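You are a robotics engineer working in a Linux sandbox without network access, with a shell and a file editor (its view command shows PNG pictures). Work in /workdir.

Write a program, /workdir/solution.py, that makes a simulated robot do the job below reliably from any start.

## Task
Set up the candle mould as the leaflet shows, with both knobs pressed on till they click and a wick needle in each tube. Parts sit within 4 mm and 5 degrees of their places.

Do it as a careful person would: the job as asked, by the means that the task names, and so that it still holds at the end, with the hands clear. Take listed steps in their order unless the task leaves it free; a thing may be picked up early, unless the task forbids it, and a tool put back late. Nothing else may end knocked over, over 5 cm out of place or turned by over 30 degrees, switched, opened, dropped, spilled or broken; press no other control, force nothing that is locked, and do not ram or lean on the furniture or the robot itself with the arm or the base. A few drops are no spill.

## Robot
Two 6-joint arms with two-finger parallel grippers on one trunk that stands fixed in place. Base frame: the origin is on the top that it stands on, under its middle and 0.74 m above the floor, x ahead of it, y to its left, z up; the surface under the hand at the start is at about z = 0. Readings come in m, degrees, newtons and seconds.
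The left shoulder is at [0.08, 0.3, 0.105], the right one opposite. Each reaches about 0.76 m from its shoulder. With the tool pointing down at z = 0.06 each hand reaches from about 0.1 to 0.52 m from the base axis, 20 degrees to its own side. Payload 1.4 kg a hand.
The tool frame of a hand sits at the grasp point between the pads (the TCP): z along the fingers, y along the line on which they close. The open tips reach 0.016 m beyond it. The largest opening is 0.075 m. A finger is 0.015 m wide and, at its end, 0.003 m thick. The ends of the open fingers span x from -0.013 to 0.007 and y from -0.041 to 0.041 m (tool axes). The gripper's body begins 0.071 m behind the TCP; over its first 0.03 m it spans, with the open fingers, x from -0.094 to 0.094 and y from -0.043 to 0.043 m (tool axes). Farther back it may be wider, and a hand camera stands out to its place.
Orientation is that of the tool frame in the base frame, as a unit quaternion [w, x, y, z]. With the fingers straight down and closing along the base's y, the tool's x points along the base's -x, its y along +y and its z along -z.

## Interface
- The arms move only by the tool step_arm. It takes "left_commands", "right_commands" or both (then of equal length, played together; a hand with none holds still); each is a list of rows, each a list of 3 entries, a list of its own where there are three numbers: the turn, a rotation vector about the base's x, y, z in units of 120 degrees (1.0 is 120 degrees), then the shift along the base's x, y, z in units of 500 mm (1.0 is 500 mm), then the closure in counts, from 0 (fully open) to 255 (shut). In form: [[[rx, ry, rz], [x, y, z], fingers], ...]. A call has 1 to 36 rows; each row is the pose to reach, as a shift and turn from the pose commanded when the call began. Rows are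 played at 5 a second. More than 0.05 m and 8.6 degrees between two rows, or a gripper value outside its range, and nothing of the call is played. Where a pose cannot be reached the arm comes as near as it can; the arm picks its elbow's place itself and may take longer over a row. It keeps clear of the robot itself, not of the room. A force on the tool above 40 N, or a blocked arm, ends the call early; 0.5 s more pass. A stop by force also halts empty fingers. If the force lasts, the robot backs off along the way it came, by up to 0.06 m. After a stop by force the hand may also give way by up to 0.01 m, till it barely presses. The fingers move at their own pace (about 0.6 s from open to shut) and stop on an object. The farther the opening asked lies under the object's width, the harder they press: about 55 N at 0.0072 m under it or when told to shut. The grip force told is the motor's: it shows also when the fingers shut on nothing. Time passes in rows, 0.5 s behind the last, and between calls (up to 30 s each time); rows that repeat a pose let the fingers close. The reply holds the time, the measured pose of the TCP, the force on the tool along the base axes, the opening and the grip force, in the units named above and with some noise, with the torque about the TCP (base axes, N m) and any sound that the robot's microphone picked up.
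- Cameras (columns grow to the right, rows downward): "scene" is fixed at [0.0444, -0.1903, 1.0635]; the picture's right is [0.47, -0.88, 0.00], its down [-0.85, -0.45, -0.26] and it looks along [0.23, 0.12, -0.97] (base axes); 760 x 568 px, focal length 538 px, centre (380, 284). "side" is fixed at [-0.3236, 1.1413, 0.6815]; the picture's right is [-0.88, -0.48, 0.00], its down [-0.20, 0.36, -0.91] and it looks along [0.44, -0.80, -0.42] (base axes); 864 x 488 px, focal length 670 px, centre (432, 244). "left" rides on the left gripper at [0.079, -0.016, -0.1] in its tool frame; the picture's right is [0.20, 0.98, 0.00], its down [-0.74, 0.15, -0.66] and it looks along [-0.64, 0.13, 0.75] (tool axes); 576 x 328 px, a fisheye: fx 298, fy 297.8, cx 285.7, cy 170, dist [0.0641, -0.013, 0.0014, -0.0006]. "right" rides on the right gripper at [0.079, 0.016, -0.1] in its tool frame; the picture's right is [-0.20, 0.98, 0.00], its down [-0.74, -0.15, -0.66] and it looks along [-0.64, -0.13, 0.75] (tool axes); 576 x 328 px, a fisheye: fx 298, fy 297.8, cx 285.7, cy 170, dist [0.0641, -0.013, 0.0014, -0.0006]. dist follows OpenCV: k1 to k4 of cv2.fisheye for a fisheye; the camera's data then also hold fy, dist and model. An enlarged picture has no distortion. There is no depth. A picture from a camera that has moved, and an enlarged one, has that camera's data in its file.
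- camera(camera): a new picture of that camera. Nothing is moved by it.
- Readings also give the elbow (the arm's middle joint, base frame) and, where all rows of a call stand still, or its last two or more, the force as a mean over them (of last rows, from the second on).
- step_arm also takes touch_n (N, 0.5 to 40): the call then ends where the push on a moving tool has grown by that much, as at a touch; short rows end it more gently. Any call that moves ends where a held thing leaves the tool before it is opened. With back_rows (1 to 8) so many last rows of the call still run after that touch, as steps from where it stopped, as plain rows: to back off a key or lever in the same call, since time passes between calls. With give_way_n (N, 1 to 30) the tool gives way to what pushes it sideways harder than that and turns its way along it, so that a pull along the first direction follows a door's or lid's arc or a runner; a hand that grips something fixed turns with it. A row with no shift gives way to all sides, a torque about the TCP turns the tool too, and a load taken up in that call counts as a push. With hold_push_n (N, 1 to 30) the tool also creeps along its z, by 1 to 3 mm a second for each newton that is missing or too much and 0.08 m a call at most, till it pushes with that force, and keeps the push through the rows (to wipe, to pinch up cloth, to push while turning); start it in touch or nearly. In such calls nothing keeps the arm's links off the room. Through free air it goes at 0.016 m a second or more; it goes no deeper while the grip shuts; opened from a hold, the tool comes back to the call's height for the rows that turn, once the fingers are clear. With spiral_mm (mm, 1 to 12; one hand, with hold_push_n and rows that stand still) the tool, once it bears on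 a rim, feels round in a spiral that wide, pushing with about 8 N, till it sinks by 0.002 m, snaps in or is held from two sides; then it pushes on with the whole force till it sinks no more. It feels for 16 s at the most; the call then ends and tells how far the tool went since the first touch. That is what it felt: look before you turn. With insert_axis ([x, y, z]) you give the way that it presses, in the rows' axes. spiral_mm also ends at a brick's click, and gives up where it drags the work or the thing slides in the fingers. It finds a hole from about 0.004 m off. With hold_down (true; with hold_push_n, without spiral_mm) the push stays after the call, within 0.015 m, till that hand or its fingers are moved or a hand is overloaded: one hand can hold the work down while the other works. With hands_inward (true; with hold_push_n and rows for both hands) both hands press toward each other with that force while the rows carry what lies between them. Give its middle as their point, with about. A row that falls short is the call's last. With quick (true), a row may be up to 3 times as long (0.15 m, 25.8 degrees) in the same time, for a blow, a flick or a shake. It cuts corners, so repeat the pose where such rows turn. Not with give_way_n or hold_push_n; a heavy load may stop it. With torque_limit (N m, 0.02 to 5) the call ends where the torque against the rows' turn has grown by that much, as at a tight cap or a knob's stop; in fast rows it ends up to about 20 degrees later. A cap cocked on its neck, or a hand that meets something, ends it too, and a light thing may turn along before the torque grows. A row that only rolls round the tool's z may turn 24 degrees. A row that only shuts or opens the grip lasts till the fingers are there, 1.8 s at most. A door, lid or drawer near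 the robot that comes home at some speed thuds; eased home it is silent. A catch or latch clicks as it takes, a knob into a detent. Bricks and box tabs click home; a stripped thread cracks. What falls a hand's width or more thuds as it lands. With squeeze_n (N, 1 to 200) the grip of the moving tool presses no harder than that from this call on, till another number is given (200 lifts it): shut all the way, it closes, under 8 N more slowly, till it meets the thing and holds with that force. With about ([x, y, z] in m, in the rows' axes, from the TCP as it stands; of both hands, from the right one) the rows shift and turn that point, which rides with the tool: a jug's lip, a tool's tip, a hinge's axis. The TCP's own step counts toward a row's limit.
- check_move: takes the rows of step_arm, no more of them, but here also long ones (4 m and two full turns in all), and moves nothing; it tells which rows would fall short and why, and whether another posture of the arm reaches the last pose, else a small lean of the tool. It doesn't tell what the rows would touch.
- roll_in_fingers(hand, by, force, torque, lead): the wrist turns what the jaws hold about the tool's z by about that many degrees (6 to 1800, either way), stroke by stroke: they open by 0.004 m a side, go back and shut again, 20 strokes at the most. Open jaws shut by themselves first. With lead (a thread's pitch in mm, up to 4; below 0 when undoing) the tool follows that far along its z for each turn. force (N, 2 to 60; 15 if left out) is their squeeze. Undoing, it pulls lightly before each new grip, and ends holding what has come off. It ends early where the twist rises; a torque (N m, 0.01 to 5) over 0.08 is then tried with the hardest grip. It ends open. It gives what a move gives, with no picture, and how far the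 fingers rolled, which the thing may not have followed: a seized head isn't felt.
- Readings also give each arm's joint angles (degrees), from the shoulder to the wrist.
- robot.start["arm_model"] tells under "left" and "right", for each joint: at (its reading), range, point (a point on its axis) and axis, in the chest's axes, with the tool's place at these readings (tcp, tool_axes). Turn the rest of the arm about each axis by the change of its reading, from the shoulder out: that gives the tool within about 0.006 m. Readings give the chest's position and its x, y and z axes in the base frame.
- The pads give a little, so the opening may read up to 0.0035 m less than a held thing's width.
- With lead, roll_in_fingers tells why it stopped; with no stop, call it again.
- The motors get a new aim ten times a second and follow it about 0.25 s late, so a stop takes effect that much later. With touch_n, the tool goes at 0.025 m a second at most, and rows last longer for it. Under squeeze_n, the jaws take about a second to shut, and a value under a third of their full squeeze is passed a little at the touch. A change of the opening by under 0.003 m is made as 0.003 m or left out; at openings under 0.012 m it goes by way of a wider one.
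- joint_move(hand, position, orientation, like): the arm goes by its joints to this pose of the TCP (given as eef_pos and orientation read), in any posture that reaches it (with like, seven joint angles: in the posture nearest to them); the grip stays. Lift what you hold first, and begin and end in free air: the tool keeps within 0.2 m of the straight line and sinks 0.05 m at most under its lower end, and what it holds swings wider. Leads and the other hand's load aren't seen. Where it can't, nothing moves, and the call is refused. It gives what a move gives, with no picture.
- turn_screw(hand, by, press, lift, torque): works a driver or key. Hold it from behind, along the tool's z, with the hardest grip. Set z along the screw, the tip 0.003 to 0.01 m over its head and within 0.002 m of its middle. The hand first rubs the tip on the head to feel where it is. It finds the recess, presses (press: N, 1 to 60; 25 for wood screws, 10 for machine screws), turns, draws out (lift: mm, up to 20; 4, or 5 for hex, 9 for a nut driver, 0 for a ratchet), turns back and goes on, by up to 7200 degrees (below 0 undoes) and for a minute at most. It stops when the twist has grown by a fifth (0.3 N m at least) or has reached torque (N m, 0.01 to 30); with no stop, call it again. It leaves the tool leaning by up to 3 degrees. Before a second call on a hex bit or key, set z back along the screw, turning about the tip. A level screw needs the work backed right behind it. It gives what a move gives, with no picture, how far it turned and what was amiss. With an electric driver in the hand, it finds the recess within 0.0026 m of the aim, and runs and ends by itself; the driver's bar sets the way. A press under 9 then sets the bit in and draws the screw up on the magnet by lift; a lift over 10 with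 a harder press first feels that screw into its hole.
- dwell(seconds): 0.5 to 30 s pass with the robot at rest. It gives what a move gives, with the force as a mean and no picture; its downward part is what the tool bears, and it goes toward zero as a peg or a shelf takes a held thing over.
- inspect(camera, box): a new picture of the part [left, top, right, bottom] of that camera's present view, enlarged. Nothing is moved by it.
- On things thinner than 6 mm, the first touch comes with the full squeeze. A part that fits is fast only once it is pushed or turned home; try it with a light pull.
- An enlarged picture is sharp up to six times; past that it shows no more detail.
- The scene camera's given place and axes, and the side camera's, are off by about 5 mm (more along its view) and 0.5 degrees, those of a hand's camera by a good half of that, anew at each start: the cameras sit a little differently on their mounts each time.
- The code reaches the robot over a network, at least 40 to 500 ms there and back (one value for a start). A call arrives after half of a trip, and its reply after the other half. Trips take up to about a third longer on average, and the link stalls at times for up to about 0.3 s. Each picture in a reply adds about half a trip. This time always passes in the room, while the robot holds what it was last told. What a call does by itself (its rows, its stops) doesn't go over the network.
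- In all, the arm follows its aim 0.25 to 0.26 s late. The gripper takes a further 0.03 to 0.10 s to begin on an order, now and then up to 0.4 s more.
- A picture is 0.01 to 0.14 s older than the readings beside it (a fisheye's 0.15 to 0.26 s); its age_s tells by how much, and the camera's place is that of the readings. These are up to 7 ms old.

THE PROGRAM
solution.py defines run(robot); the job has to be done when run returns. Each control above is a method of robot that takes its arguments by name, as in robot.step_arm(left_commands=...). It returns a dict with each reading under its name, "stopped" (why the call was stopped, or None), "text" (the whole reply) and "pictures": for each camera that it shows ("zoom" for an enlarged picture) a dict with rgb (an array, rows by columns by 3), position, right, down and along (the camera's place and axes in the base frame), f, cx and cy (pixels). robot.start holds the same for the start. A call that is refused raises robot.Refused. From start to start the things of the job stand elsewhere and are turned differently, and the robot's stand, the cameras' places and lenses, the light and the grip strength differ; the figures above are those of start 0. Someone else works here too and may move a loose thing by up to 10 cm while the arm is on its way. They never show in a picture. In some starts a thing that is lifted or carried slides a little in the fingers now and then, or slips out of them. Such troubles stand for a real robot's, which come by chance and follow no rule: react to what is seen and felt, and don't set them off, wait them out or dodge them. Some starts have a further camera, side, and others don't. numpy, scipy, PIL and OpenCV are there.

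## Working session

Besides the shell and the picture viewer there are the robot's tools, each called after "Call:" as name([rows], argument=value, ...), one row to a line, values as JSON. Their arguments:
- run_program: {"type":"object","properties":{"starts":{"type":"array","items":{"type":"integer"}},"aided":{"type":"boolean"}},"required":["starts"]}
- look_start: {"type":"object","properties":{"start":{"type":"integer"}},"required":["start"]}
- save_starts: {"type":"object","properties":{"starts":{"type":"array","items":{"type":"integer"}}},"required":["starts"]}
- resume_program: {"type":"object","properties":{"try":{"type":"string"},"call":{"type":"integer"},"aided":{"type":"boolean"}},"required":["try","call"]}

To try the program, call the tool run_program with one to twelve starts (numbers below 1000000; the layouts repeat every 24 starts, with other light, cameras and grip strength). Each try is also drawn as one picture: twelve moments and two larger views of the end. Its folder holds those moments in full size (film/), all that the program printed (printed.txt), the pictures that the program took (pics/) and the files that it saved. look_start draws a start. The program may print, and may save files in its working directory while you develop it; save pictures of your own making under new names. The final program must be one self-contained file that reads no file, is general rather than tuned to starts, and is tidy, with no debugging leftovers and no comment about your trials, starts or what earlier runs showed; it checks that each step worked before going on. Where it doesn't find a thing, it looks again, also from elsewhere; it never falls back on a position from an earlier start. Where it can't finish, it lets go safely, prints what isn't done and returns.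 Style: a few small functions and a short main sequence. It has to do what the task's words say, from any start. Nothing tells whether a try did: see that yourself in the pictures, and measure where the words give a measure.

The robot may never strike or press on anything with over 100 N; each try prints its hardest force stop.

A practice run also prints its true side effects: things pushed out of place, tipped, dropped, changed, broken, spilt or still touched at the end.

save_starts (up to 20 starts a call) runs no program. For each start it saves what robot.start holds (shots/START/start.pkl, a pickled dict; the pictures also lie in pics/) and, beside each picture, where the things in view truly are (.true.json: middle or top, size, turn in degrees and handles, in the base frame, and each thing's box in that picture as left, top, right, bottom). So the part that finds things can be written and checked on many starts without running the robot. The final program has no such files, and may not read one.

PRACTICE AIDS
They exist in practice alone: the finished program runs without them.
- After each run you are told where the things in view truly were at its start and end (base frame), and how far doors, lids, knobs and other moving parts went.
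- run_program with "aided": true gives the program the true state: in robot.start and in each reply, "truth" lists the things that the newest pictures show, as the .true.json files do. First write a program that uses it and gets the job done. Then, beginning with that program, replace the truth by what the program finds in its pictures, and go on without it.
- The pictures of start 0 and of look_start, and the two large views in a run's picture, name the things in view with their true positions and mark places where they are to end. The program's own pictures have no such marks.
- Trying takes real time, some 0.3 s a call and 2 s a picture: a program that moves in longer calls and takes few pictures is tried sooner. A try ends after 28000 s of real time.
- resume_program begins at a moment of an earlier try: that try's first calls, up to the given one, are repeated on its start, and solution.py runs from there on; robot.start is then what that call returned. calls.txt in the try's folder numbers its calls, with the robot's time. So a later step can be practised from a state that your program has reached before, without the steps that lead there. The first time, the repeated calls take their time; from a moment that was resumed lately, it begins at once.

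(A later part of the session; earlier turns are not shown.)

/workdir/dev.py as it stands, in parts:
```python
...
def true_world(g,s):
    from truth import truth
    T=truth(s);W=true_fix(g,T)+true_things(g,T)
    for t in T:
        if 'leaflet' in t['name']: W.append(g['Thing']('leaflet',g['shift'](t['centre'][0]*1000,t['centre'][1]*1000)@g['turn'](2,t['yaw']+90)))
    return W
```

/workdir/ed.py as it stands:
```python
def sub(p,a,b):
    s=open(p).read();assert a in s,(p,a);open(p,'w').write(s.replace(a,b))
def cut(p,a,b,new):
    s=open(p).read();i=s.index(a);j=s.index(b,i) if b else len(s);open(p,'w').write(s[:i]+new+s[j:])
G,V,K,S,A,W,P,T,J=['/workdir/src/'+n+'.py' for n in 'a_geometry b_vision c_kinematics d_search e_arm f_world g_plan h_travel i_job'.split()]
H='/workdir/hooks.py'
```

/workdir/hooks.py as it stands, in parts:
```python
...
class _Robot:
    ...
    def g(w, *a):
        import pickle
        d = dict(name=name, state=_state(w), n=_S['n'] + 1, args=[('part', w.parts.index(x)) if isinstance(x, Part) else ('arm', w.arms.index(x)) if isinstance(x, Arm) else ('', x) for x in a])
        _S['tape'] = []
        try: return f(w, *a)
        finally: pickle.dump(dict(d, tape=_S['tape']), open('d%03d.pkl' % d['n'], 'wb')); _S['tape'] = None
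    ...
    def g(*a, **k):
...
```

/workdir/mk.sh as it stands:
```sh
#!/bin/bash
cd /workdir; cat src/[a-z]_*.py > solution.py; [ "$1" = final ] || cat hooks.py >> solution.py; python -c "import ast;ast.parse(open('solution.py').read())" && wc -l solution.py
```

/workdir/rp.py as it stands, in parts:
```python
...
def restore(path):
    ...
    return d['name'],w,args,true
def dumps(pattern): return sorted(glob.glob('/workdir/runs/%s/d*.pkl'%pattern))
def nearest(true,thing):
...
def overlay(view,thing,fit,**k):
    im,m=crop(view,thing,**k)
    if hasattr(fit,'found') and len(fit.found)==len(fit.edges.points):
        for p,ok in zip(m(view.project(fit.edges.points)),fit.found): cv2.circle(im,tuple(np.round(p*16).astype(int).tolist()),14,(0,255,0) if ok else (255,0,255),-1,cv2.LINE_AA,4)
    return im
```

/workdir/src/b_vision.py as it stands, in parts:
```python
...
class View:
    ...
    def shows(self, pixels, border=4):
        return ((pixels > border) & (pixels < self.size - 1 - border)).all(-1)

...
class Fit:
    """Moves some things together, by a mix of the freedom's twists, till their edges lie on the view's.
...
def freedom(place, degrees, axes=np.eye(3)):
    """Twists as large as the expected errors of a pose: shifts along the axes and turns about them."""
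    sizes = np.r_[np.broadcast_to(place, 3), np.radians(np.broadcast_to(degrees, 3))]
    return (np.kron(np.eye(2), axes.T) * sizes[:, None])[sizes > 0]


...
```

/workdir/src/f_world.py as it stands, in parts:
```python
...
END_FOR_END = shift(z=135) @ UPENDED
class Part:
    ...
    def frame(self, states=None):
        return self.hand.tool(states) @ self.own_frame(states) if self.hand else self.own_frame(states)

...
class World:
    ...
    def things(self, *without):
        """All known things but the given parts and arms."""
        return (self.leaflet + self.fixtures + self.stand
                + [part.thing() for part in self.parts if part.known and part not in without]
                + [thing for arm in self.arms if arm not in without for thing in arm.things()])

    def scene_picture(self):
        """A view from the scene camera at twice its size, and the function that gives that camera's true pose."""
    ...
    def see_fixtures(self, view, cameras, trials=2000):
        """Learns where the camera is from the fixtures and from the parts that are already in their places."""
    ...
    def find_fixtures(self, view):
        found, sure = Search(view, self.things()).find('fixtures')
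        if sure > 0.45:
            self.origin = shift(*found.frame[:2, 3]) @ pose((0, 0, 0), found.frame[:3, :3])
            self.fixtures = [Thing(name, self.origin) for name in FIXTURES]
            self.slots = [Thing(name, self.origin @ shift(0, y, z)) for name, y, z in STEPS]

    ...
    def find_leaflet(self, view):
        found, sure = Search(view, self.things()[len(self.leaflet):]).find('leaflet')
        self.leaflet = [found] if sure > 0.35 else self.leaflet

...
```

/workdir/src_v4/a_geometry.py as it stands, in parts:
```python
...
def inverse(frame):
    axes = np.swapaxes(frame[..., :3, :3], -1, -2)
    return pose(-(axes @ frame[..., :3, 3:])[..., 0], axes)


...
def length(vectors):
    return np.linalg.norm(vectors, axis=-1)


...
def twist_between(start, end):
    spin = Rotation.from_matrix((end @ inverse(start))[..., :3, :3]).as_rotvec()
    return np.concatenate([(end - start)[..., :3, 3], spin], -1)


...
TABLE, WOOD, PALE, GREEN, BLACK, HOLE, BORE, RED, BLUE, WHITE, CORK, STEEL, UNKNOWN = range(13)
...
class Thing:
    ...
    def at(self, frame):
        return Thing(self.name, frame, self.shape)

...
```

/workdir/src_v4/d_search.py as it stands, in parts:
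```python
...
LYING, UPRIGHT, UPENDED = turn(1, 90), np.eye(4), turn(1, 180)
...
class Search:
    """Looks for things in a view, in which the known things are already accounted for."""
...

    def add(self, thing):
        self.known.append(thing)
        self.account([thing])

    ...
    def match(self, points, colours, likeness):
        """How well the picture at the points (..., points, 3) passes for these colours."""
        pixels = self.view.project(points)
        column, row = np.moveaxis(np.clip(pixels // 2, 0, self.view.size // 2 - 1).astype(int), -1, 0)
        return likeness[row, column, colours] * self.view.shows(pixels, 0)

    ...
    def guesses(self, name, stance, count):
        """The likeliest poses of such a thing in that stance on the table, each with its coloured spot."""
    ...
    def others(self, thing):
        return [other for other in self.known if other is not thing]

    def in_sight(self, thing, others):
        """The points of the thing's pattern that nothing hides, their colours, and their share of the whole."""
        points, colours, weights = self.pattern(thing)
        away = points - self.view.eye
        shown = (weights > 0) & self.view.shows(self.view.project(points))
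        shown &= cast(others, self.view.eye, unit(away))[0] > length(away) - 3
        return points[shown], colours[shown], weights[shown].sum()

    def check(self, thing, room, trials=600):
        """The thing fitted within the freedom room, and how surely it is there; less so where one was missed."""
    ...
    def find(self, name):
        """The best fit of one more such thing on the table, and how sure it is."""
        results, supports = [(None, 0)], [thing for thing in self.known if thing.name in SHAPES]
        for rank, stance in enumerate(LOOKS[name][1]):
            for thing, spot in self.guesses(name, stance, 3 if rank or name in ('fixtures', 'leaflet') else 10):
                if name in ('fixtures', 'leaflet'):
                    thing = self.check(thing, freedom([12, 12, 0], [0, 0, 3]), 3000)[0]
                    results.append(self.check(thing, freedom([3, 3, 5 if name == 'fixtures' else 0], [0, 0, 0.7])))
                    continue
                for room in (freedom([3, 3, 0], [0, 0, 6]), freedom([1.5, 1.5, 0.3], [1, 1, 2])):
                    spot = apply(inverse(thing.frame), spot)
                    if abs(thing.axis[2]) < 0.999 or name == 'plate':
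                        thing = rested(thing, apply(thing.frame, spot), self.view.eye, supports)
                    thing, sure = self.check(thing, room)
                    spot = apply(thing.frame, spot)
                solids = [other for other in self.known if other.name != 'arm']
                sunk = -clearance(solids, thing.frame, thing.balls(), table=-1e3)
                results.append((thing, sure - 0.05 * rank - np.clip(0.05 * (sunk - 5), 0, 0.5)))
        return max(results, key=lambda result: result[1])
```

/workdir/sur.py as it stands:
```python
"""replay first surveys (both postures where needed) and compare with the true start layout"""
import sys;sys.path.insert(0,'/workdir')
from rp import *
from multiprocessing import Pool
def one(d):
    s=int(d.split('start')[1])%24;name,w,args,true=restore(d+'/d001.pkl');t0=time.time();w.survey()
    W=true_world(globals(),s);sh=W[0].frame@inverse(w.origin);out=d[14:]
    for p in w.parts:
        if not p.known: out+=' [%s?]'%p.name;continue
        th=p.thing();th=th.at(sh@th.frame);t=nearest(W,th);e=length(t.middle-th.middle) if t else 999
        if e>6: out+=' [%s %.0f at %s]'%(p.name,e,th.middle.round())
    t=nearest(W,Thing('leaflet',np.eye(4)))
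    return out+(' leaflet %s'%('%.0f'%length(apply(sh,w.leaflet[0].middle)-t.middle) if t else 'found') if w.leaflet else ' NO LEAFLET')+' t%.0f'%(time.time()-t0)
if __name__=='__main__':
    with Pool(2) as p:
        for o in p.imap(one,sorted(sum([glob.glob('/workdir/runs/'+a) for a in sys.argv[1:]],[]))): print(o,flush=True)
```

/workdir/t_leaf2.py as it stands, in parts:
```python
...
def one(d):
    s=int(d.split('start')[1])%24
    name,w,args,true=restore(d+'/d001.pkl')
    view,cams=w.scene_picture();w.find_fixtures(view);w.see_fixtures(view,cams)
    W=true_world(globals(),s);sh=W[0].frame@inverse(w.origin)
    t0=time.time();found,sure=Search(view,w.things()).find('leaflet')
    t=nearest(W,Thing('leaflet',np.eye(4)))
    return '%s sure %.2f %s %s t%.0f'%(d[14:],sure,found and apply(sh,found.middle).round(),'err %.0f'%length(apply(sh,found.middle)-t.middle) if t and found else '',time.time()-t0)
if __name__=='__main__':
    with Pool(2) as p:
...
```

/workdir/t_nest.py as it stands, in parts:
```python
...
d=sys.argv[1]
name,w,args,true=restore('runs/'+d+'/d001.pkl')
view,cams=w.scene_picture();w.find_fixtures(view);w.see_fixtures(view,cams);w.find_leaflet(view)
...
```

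View /workdir/pics/v.png

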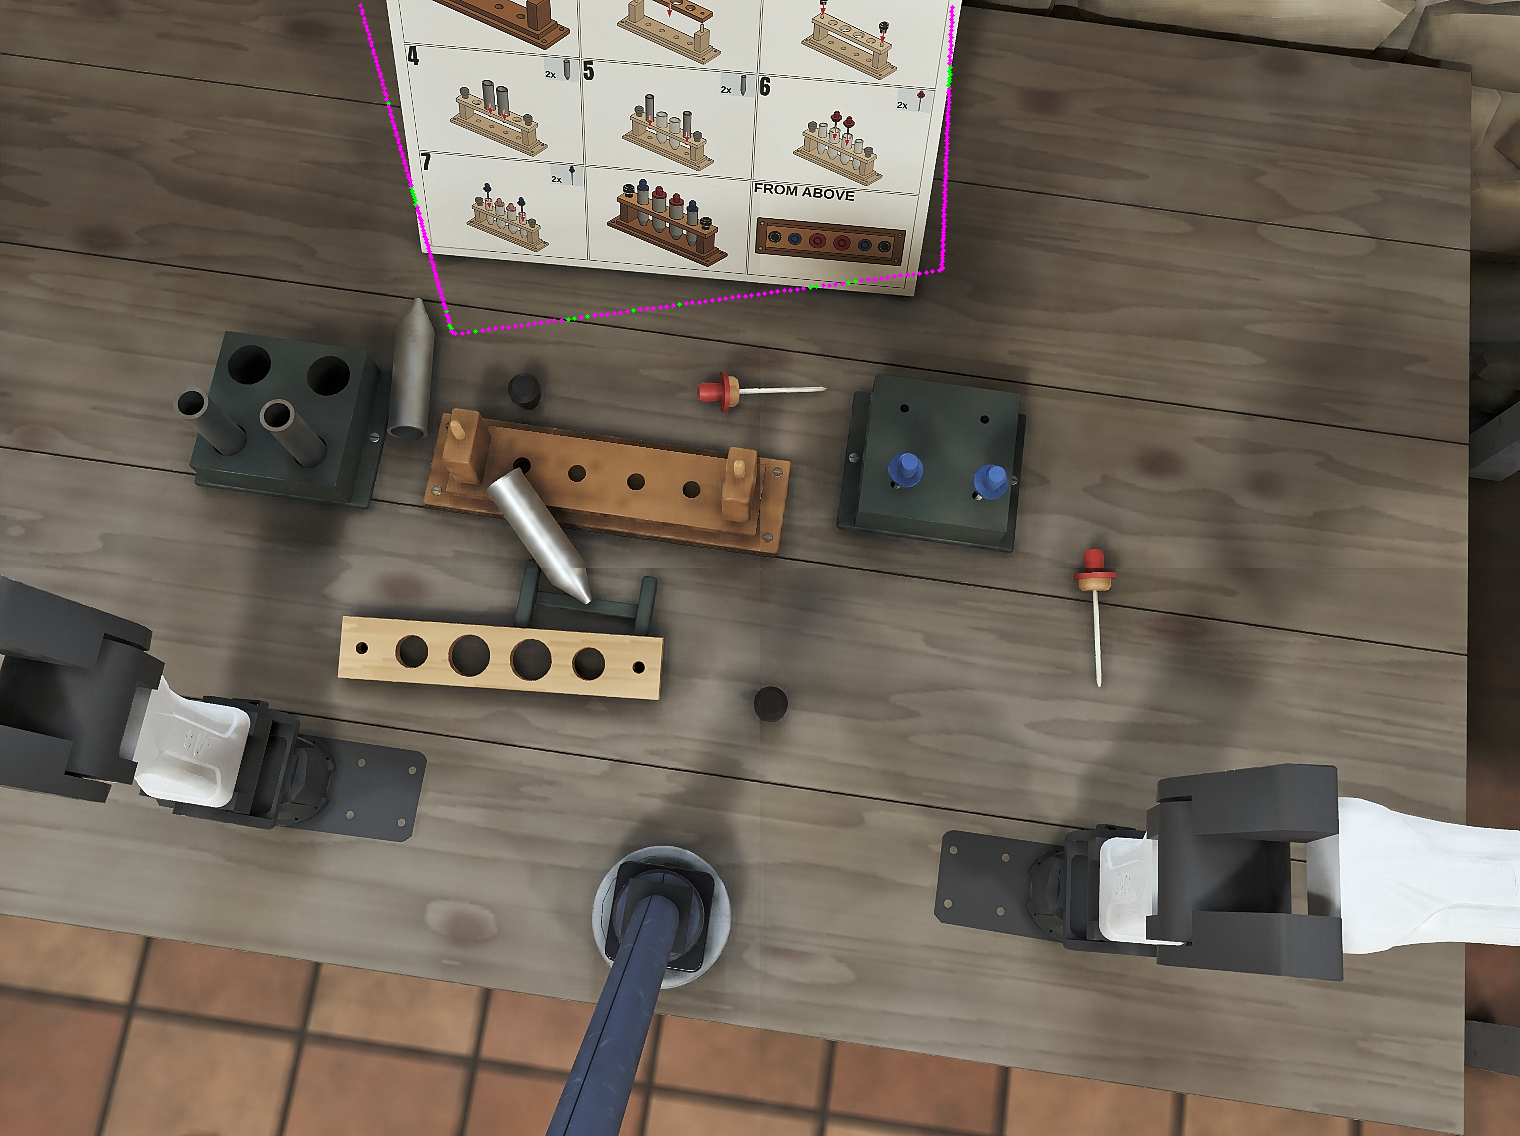

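```bash
cd /workdir && export OMP_NUM_THREADS=1 OPENBLAS_NUM_THREADS=1 && python - <<'E'
from ed import *
sub(S,"return likeness[row, column, colours] * self.view.shows(pixels, 0)","return np.where(self.view.shows(pixels, 0), likeness[row, column, colours], 0.3)")
sub(S,'''passes for these colours."""''','''passes for these colours; so-so out of view."""''')
E
cat > t_leaf3.py <<'E'
import sys;sys.path.insert(0,'/workdir')
from rp import *
from multiprocessing import Pool
def one(d):
    s=int(d.split('start')[1])%24
    name,w,args,true=restore(d+'/d001.pkl')
    view,cams=w.scene_picture();w.find_fixtures(view);w.see_fixtures(view,cams)
    se=Search(view,w.things());found,sure=se.find('leaflet')
    return '%s sure %.2f'%(d[14:],sure)+' '.join(' (%.0f mm %.0f deg)'%(length(g.middle-found.middle),np.degrees(twist_between(g.frame,found.frame)[5])) for g,_ in se.guesses('leaflet',UPRIGHT,3))
if __name__=='__main__':
    with Pool(2) as p:
        for o in p.imap(one,sorted(sum([glob.glob('/workdir/runs/'+a) for a in sys.argv[1:]],[]))): print(o,flush=True)
E
python t_leaf3.py '02[2-5]_*'
```

```text
022_start10 sure 0.80 (2 mm -3 deg)  (7 mm -3 deg)  (11 mm -5 deg)
022_start11 sure 0.60 (5 mm -4 deg)  (11 mm -5 deg)  (9 mm -2 deg)
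022_start14 sure 0.70 (4 mm -0 deg)  (3 mm -1 deg)  (4 mm 0 deg)
023_start0 sure 0.61 (4 mm 0 deg)  (2 mm -0 deg)  (17 mm -17 deg)
023_start1 sure 0.86 (5 mm -0 deg)  (1 mm -1 deg)  (7 mm -1 deg)
023_start10 sure 0.80 (2 mm -1 deg)  (3 mm -1 deg)  (3 mm -3 deg)
023_start13 sure 0.67 (1 mm -0 deg)  (1 mm -1 deg)  (1 mm -0 deg)
023_start3 sure 0.81 (42 mm -18 deg)  (39 mm -33 deg)  (20 mm 8 deg)
023_start4 sure 0.61 (5 mm -2 deg)  (7 mm -5 deg)  (4 mm 1 deg)
023_start6 sure 0.67 (30 mm -14 deg)  (14 mm 1 deg)  (15 mm -6 deg)
023_start9 sure 0.72 (8 mm 16 deg)  (14 mm 18 deg)  (14 mm -4 deg)
024_start15 sure 0.68 (3 mm 0 deg)  (4 mm -1 deg)  (5 mm -3 deg)
024_start16 sure 0.83 (52 mm -20 deg)  (18 mm 12 deg)  (41 mm -17 deg)
024_start17 sure 0.79 (5 mm 1 deg)  (3 mm -2 deg)  (25 mm -1 deg)
024_start18 sure 0.55 (5 mm -4 deg)  (5 mm -1 deg)  (7 mm 1 deg)
024_start19 sure 0.94 (21 mm -6 deg)  (29 mm -19 deg)  (14 mm 7 deg)
024_start20 sure 0.60 (15 mm -7 deg)  (4 mm -6 deg)  (8 mm 1 deg)
024_start7 sure 0.58 (2 mm -0 deg)  (6 mm 0 deg)  (4 mm 1 deg)
024_start8 sure 0.67 (2 mm -1 deg)  (6 mm 0 deg)  (3 mm -0 deg)
025_start26 sure 0.74 (12 mm -10 deg)  (7 mm 2 deg)  (10 mm -9 deg)
025_start29 sure 0.23 (24 mm -12 deg)  (49 mm -15 deg)  (49 mm 21 deg)
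025_start35 sure 0.72 (7 mm -4 deg)  (5 mm -7 deg)  (3 mm 2 deg)
025_start37 sure 0.78 (16 mm -1 deg)  (7 mm 0 deg)  (2 mm -0 deg)
025_start43 sure 0.97 (30 mm -7 deg)  (30 mm -14 deg)  (28 mm -9 deg)
025_start45 sure 0.53 (3 mm -0 deg)  (6 mm -5 deg)  (6 mm -18 deg)
025_start46 sure 0.75 (2 mm 0 deg)  (2 mm 0 deg)  (8 mm 1 deg)
025_start47 sure 0.37 (42 mm -25 deg)  (65 mm -9 deg)  (36 mm -8 deg)
```

```bash
cd /workdir && export OMP_NUM_THREADS=1 OPENBLAS_NUM_THREADS=1 && cat > t_leaf4.py <<'E'
import sys;sys.path.insert(0,'/workdir')
from rp import *
ims=[]
for d in sys.argv[1:]:
    name,w,args,true=restore('runs/'+d+'/d001.pkl')
    view,cams=w.scene_picture();w.find_fixtures(view);w.see_fixtures(view,cams)
    se=Search(view,w.things());ims.append((se.unexplained[:300,:,WHITE]*255).astype(np.uint8))
Image.fromarray(np.vstack([np.hstack(ims[:2]),np.hstack(ims[2:])])).save('pics/v.png')
E
python t_leaf4.py 025_start29 025_start47 024_start16 023_start3
```

```text
(no output)
```

View /workdir/pics/v.png

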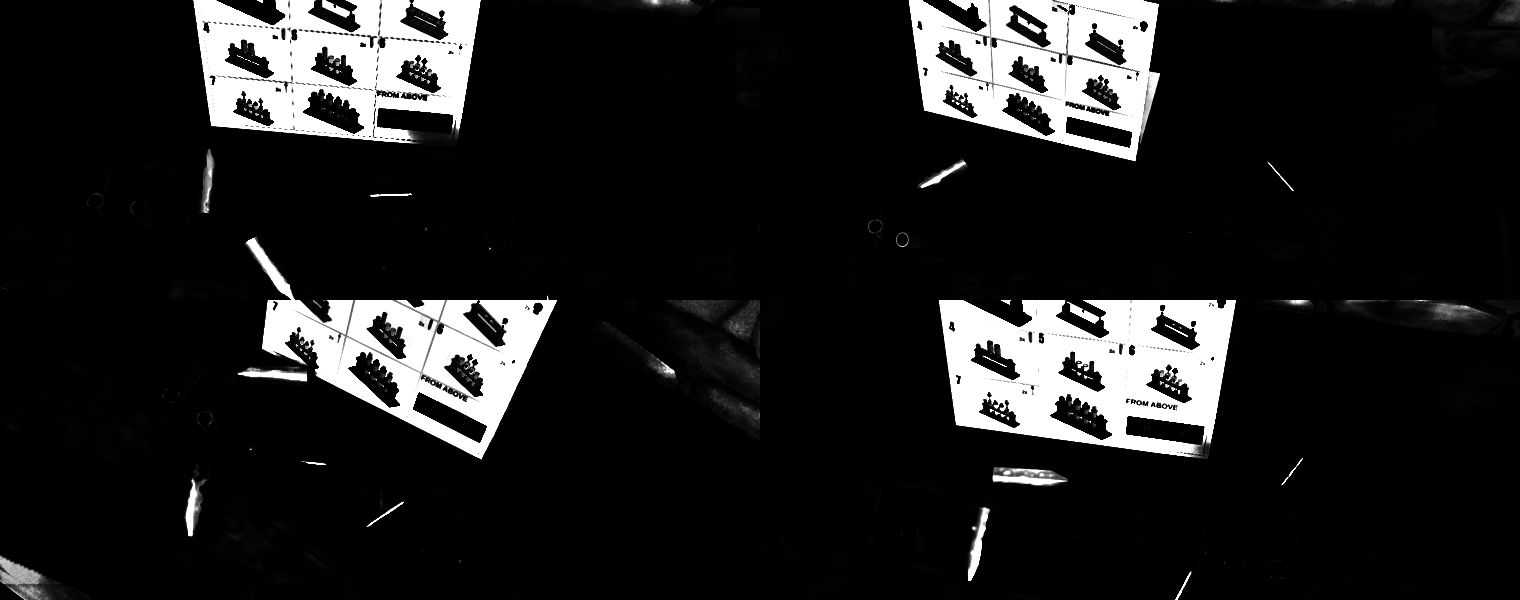

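```bash
cd /workdir && export OMP_NUM_THREADS=1 OPENBLAS_NUM_THREADS=1 && python - <<'E'
from ed import *
sub(W,"""        found, sure = Search(view, self.things()[len(self.leaflet):]).find('leaflet')
""","""        search = Search(view, self.things()[len(self.leaflet):])
        search.ignore_print()
        found, sure = search.find('leaflet')
""")
sub(S,"""    def add(self, thing):
""",'''    def ignore_print(self):
        """Lets small patches within a white area pass for white."""
        self.unexplained[..., WHITE] = cv2.morphologyEx(self.unexplained[..., WHITE], cv2.MORPH_CLOSE, np.ones((35, 35)))

    def add(self, thing):
''')
E
sed -i "s/se=Search(view,w.things());found/se=Search(view,w.things());se.ignore_print();found/" t_leaf3.py; python t_leaf3.py '02[2-5]_*'
```

```text
022_start10 sure 0.80 (1 mm -1 deg)  (8 mm -3 deg)  (4 mm -2 deg)
022_start11 sure 0.60 (8 mm -0 deg)  (9 mm -1 deg)  (9 mm -2 deg)
022_start14 sure 0.70 (2 mm -0 deg)  (3 mm -1 deg)  (1 mm -1 deg)
023_start0 sure 0.62 (3 mm -1 deg)  (1 mm 0 deg)  (5 mm -10 deg)
023_start1 sure 0.86 (0 mm 0 deg)  (2 mm -1 deg)  (1 mm -0 deg)
023_start10 sure 0.80 (3 mm -2 deg)  (6 mm -4 deg)  (4 mm -2 deg)
023_start13 sure 0.67 (1 mm 0 deg)  (1 mm -0 deg)  (2 mm -0 deg)
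023_start3 sure 0.81 (49 mm -19 deg)  (33 mm -0 deg)  (27 mm 4 deg)
023_start4 sure 0.61 (1 mm 0 deg)  (1 mm 1 deg)  (3 mm -0 deg)
023_start6 sure 0.67 (33 mm -5 deg)  (28 mm -0 deg)  (26 mm 0 deg)
023_start9 sure 0.71 (5 mm 3 deg)  (5 mm -1 deg)  (16 mm 21 deg)
024_start15 sure 0.68 (2 mm -0 deg)  (2 mm -0 deg)  (2 mm 0 deg)
024_start16 sure 0.83 (18 mm -3 deg)  (43 mm -4 deg)  (44 mm -0 deg)
024_start17 sure 0.80 (2 mm -0 deg)  (1 mm -1 deg)  (0 mm -0 deg)
024_start18 sure 0.55 (2 mm -2 deg)  (6 mm -2 deg)  (4 mm -5 deg)
024_start19 sure 0.94 (5 mm -1 deg)  (19 mm -4 deg)  (29 mm -9 deg)
024_start20 sure 0.60 (1 mm 1 deg)  (9 mm -5 deg)  (1 mm -0 deg)
024_start7 sure 0.58 (3 mm -1 deg)  (1 mm -2 deg)  (4 mm -0 deg)
024_start8 sure 0.67 (1 mm 0 deg)  (2 mm -1 deg)  (5 mm -1 deg)
025_start26 sure 0.73 (2 mm -2 deg)  (8 mm -5 deg)  (12 mm -11 deg)
025_start29 sure 0.68 (32 mm -10 deg)  (23 mm 10 deg)  (22 mm 2 deg)
025_start35 sure 0.73 (7 mm -3 deg)  (7 mm -4 deg)  (5 mm 1 deg)
025_start37 sure 0.78 (1 mm 0 deg)  (1 mm 0 deg)  (5 mm 0 deg)
025_start43 sure 0.97 (13 mm 2 deg)  (28 mm -8 deg)  (9 mm 1 deg)
025_start45 sure 0.53 (1 mm -0 deg)  (2 mm 0 deg)  (5 mm -4 deg)
025_start46 sure 0.75 (2 mm 0 deg)  (2 mm 1 deg)  (2 mm 0 deg)
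025_start47 sure 0.84 (10 mm 0 deg)  (24 mm -6 deg)  (25 mm -12 deg)
```

```bash
cd /workdir && export OMP_NUM_THREADS=1 OPENBLAS_NUM_THREADS=1 && sed -i "s/likeness\[row, column, colours\], 0.3)/likeness[row, column, colours], 0.6)/" src/d_search.py && python t_leaf3.py '02[2-5]_*'
```

```text
022_start10 sure 0.80 (1 mm -1 deg)  (9 mm -4 deg)  (9 mm -4 deg)
022_start11 sure 0.60 (8 mm -0 deg)  (7 mm -0 deg)  (9 mm -1 deg)
022_start14 sure 0.70 (2 mm -0 deg)  (3 mm -1 deg)  (1 mm -1 deg)
023_start0 sure 0.62 (3 mm -1 deg)  (1 mm 0 deg)  (5 mm -10 deg)
023_start1 sure 0.86 (0 mm 0 deg)  (2 mm -1 deg)  (1 mm -0 deg)
023_start10 sure 0.80 (2 mm -1 deg)  (7 mm -5 deg)  (3 mm -2 deg)
023_start13 sure 0.67 (1 mm 0 deg)  (1 mm -0 deg)  (2 mm -0 deg)
023_start3 sure 0.81 (32 mm -21 deg)  (7 mm -1 deg)  (16 mm 0 deg)
023_start4 sure 0.61 (1 mm 0 deg)  (1 mm 1 deg)  (4 mm -1 deg)
023_start6 sure 0.67 (17 mm 1 deg)  (23 mm -1 deg)  (35 mm -8 deg)
023_start9 sure 0.72 (3 mm 1 deg)  (4 mm -1 deg)  (14 mm 19 deg)
024_start15 sure 0.68 (1 mm -0 deg)  (1 mm -0 deg)  (1 mm -1 deg)
024_start16 sure 0.83 (17 mm -2 deg)  (20 mm -1 deg)  (15 mm 2 deg)
024_start17 sure 0.80 (2 mm -0 deg)  (1 mm -1 deg)  (0 mm -0 deg)
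024_start18 sure 0.55 (1 mm -2 deg)  (6 mm -2 deg)  (3 mm -6 deg)
024_start19 sure 0.94 (5 mm 0 deg)  (5 mm -2 deg)  (12 mm -7 deg)
024_start20 sure 0.60 (1 mm 1 deg)  (8 mm -5 deg)  (1 mm -0 deg)
024_start7 sure 0.58 (3 mm -1 deg)  (1 mm -2 deg)  (4 mm -0 deg)
024_start8 sure 0.67 (1 mm 0 deg)  (2 mm -1 deg)  (5 mm -1 deg)
025_start26 sure 0.73 (3 mm -1 deg)  (4 mm -4 deg)  (2 mm -1 deg)
025_start29 sure 0.68 (6 mm 2 deg)  (11 mm -10 deg)  (22 mm 10 deg)
025_start35 sure 0.73 (3 mm 1 deg)  (7 mm -4 deg)  (4 mm 1 deg)
025_start37 sure 0.78 (5 mm 0 deg)  (3 mm -0 deg)  (6 mm 0 deg)
025_start43 sure 0.97 (8 mm 1 deg)  (12 mm -6 deg)  (11 mm 2 deg)
025_start45 sure 0.52 (1 mm 0 deg)  (3 mm 0 deg)  (5 mm -4 deg)
025_start46 sure 0.75 (2 mm 0 deg)  (2 mm 1 deg)  (2 mm 0 deg)
025_start47 sure 0.84 (9 mm 0 deg)  (8 mm 0 deg)  (22 mm -7 deg)
```

```bash
cd /workdir && export OMP_NUM_THREADS=1 OPENBLAS_NUM_THREADS=1 && sed -i "s/3 if rank or name in ('fixtures', 'leaflet') else 10/3 if rank else 10/" src/d_search.py && timeout 575 python sur.py '02[2-5]_*'
```

```text
022_start10 leaflet 1 t43
022_start11 leaflet found t41
022_start14 [thick tube 19 at [253. 531.  16.]] leaflet 2 t38
023_start0 [thick tube 17 at [378. 465.  18.]] leaflet 0 t41
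023_start1 leaflet 2 t41
023_start10 leaflet 1 t44
023_start13 leaflet 1 t37
023_start3 leaflet 1 t40
023_start4 leaflet 1 t41
023_start6 [red needle?] leaflet 2 t34
023_start9 leaflet found t40
024_start15 leaflet 2 t40
024_start16 leaflet 2 t44
024_start17 leaflet 1 t39
024_start18 leaflet 0 t42
024_start19 leaflet 1 t43
024_start20 leaflet 1 t41
024_start7 leaflet 2 t41
024_start8 leaflet found t41
025_start26 leaflet 1 t41
025_start29 leaflet 2 t43
025_start35 [thick tube?] leaflet found t39
025_start37 leaflet 0 t41
025_start43 leaflet 1 t43
025_start45 leaflet 1 t44
025_start46 leaflet found t39
025_start47 [thick tube?] [slim tube 9 at [302. 535.  66.]] leaflet found t37
```

```bash
cd /workdir && export OMP_NUM_THREADS=1 OPENBLAS_NUM_THREADS=1 && cat > t_tube.py <<'E'
import sys;sys.path.insert(0,'/workdir')
from rp import *
rows=[]
for d in sys.argv[1:]:
    s=int(d.split('start')[1])%24
    name,w,args,true=restore('runs/'+d+'/d001.pkl')
    view,cams=w.scene_picture();w.find_fixtures(view);w.see_fixtures(view,cams);w.find_leaflet(view)
    W=true_world(globals(),s);sh=inverse(W[0].frame@inverse(w.origin))
    se=Search(view,w.things());ims=[]
    for th in W:
        if th.name!='thick tube': continue
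        for fr in (sh@th.frame,sh@th.frame@END_FOR_END):
            t,q=se.check(th.at(fr),freedom([3,3,1],[1,1,3]));fit=Fit(view,[t],se.others(t),freedom(.1,.1),t.middle,1.4*t.spacing,0)
            pts,col,share=se.in_sight(t,se.others(t))
            print(d,th.middle,'sure %.2f q %.2f share %.2f col %.2f'%(q,fit.quality,share,se.match(pts,col,se.likeness).mean() if len(pts) else 0))
            ims.append(overlay(view,t,fit))
    rows.append(np.hstack(ims))
Image.fromarray(np.vstack(rows)).save('pics/v.png')
E
python t_tube.py 025_start35 022_start14 023_start0
```

```text
025_start35 [474.98 411.9   15.  ] sure 0.57 q 0.57 share 1.00 col 0.61
025_start35 [474.98 411.9   15.  ] sure 0.64 q 0.64 share 1.00 col 0.62
025_start35 [471.1   61.99  16.  ] sure 0.36 q 0.78 share 1.00 col 0.20
025_start35 [471.1   61.99  16.  ] sure 0.24 q 0.52 share 1.00 col 0.20
022_start14 [468.93 460.92  15.  ] sure 0.58 q 0.58 share 1.00 col 0.77
022_start14 [468.93 460.92  15.  ] sure 0.56 q 0.57 share 1.00 col 0.79
022_start14 [270.9  536.99  16.  ] sure 0.60 q 0.60 share 1.00 col 0.61
022_start14 [270.9  536.99  16.  ] sure 0.45 q 0.49 share 1.00 col 0.54
023_start0 [391.92 474.95  15.  ] sure 0.35 q 0.36 share 1.00 col 0.62
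023_start0 [391.92 474.95  15.  ] sure 0.65 q 0.67 share 0.92 col 0.67
023_start0 [395.99 104.1   16.  ] sure 0.99 q 0.99 share 1.00 col 0.83
023_start0 [395.99 104.1   16.  ] sure 0.58 q 0.58 share 1.00 col 0.74
```

View /workdir/pics/v.png

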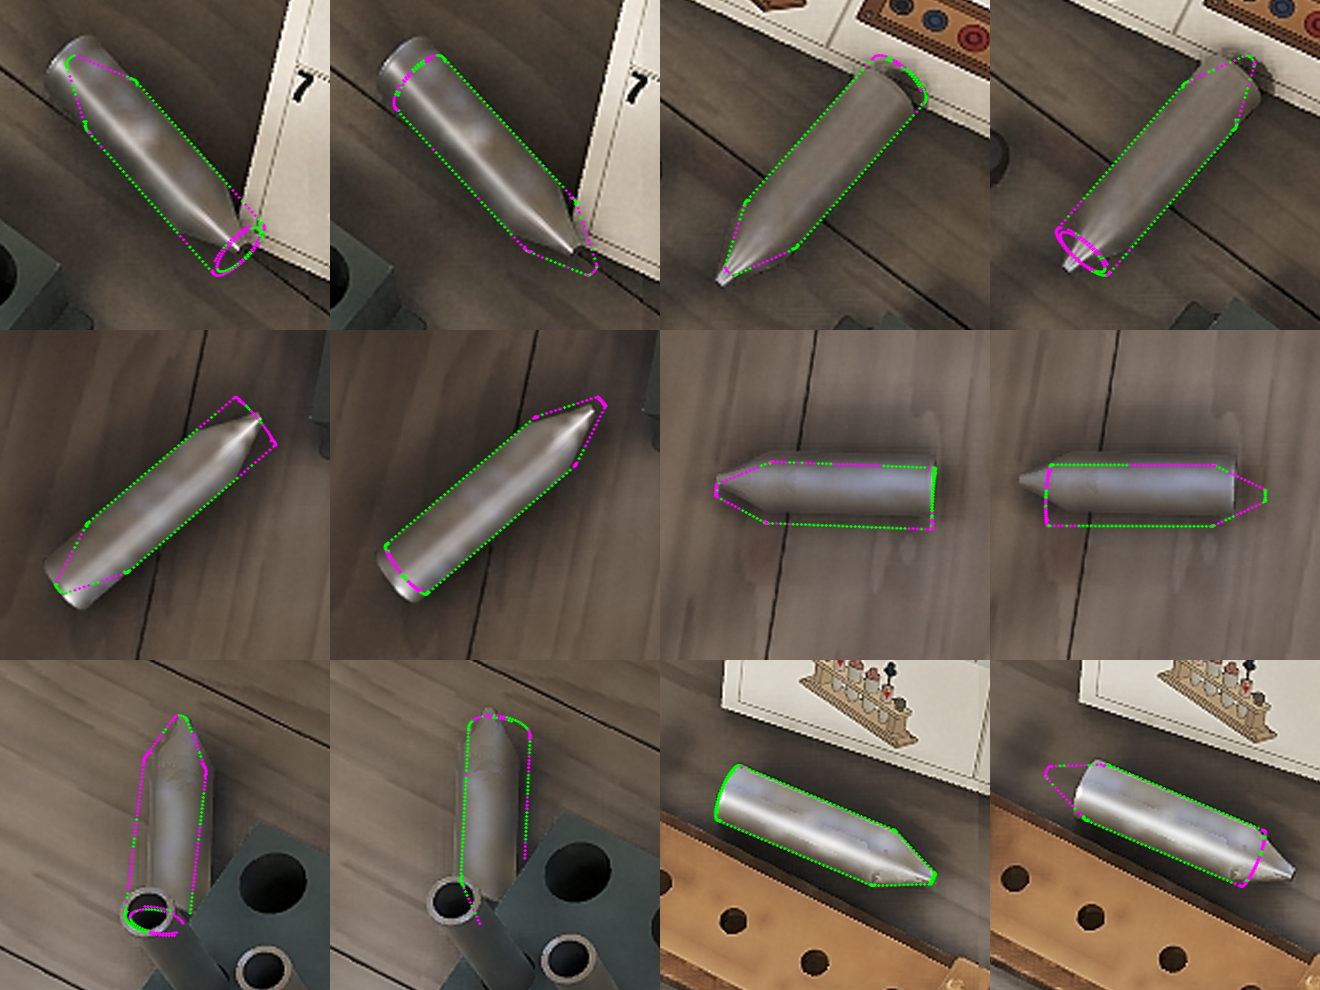

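```bash
cd /workdir && grep -n "survey\|search_by_hand\|TROUBLE\|> carry\|part thick tube" runs/025_start35/log.txt | cut -c1-170 | head -30; ./mk.sh
```

```text
2:  > survey  call 3 t4
5:    v1 part thick tube ok q0.91 len378 moved [-0.1  0.   0.4] [-0.6  0.1 -0.1] err [-0.3  0.6  0.9] true [146. 212.  15.] yaw -11.0 tilt 90
14:  > survey  call 9 t105
16:    v2 part thick tube ok q0.92 len377 moved [-0.1 -0.1  0.8] [0.1 1.4 0.1] err [-0.5 -0.7  0.2] true [ 142. -138.   16.] yaw 86.0 tilt 90
36:> carry  plate[-146.  280.    6.] move(left cost 1.8 lean -10 at [-0.  -0.1 19.2])to[ 0.  0. 81.] call 48 t186
77:> carry  knob[ 98. -73.  15.] move(left cost 0.5 lean 10 at [ 3.4  0.  28.5])to[  0. 108. 102.] call 113 t247
112:> carry  knob[ -85. -145.   15.] move(left cost 0.5 lean 10 at [ 3.4  0.  28.5])to[   0. -108.  102.] call 165 t286
153:> carry  thick tube[145. 213.  16.] move(left cost 2.7 lean 80 at [ 12.2   0.  102.1])to[ 0. 24. 69.] call 229 t334
158:    v31 part thick tube ok q0.89 len342 moved [ 1.  -0.8  0.9] [-0.1  0.  -0.1] err [ 0.5 -0.   1.8] true [146. 212.  15.] yaw -11.0 tilt 90
161:    v32 part thick tube ok q0.88 len340 moved [-0.1 -0.1 -0.3] [ 0.7 -0.1 -0. ] err [ 0.4 -0.2  1.4] true [146. 212.  15.] yaw -11.0 tilt 90
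169:    v33 part thick tube ok q0.85 len268 moved [ 0.5 -0.6 -0.6] [ 0.4 -0.1  0.4] err [ 0.5 -1.4  1.3] true [145. 212.  68.] yaw -10.0 tilt 90
172:      v34 part thick tube ok q0.86 len277 moved [ 2.3  0.2 -0.6] [ 0.3 -1.5 -0. ] err [0.6 2.2 0.2] true [ -2.  22. 157.] yaw -47.0 tilt 2
176:        v35 part thick tube ok q0.86 len276 moved [ 2.2  0.3 -0.3] [ 0.4 -1.5 -0. ] err [ 0.1  0.8 -0.4] true [ -1.  23. 150.] yaw -46.0 tilt 1
180:        v36 part thick tube ok q0.93 len219 moved [ 2.1  0.1 -0.4] [ 0.3 -1.3  0. ] err [0.6 0.9 0.2] true [ -1.  23. 127.] yaw -45.0 tilt 1
190:    v37 part thick tube ok q0.87 len191 moved [2.3 1.2 0.4] [ 0.3 -0.6  0. ] err [1.3 1.2 0.5] true [ 1. 24. 69.] yaw -45.0 tilt 0
194:> carry  thick tube[ 141. -139.   16.] move(right cost 6.3 lean 120 at [  9.4   0.  101.3])to[   7. -576.   16.] call 290 t386
199:    v38 part thick tube ok q0.78 len266 moved [ 1.5 -0.4 -0.8] [-0.1 -1.8 -0.4] err [ 1.  -1.1 -0.6] true [ 142. -138.   16.] yaw 86.0 tilt 90
202:    v39 part thick tube ok q0.97 len252 moved [-1.3 -0.  -0.4] [-0.  -0.9 -0.1] err [-0.3 -1.1 -1. ] true [ 142. -138.   16.] yaw 86.0 tilt 90
210:    v40 part thick tube ok q0.91 len210 moved [-0.6  0.1 -0.7] [0.  0.4 0.2] err [-0.2  0.7  0.1] true [ 142. -139.   69.] yaw 87.0 tilt 90
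213:      v41 part thick tube ok q0.86 len208 moved [-0.3  0.3 -0.6] [-0.2  0.2  0. ] err [ 0.  -0.3  1.5] true [   8. -575.   71.] yaw 143.0 tilt 90
226:    v42 part thick tube ok q0.78 len227 moved [-6.3  7.1  0.4] [-0.1  0.1 -1.5] err [0.7 0.1 0.9] true [   0. -569.   15.] yaw 142.0 tilt 90
228:> carry  thick tube[   1. -569.   16.] move(right cost 1.2 lean 70 at [  8.2   0.  102.9])to[  0. -24.  69.] call 338 t430
233:    v43 part thick tube ok q0.94 len362 moved [-2.6 -1.4  0.7] [-0.6  0.5  0.2] err [-1.9 -1.3  1.5] true [   0. -569.   15.] yaw 142.0 tilt 90
236:    v44 part thick tube ok q0.90 len344 moved [ 0.1 -0.2  0. ] [-0.1  0.1 -0.1] err [-1.8 -1.5  1.6] true [   0. -569.   15.] yaw 142.0 tilt 90
244:    v45 part thick tube ok q0.78 len263 moved [ 0.5  0.3 -0.5] [ 0.4 -0.3  0.4] err [-0.4  0.   1.1] true [  -2. -569.   69.] yaw 142.0 tilt 90
247:      v46 part thick tube ok q0.86 len268 moved [-0.3 -1.1 -0.3] [-0.7  0.1  0. ] err [-0.5  0.2  0.6] true [  0. -37. 149.] yaw 102.0 tilt 4
251:        v47 part thick tube ok q0.88 len266 moved [ 0.5 -0.7  0. ] [-0.3 -0.6  0. ] err [-0.2  1.3  1.2] true [  2. -27. 150.] yaw 101.0 tilt 1
254:        v48 part thick tube ok q0.86 len268 moved [ 0.3 -0.6 -0.3] [-0.4 -0.4  0. ] err [0.1 0.6 0.6] true [  0. -25. 150.] yaw 102.0 tilt 1
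258:        v49 part thick tube ok q0.87 len210 moved [ 0.4 -0.3  0.1] [-0.3 -0.4  0. ] err [0.3 1.  0.9] true [  0. -24. 126.] yaw 102.0 tilt 1
259:        v49 part thick tube ok q0.98 len206 moved [-0. -0. -0.] [-0. -0. -0.] err [-0.5  0.8 -0. ] true [  0. -24. 126.] yaw 102.0 tilt 1
1868 solution.py
```

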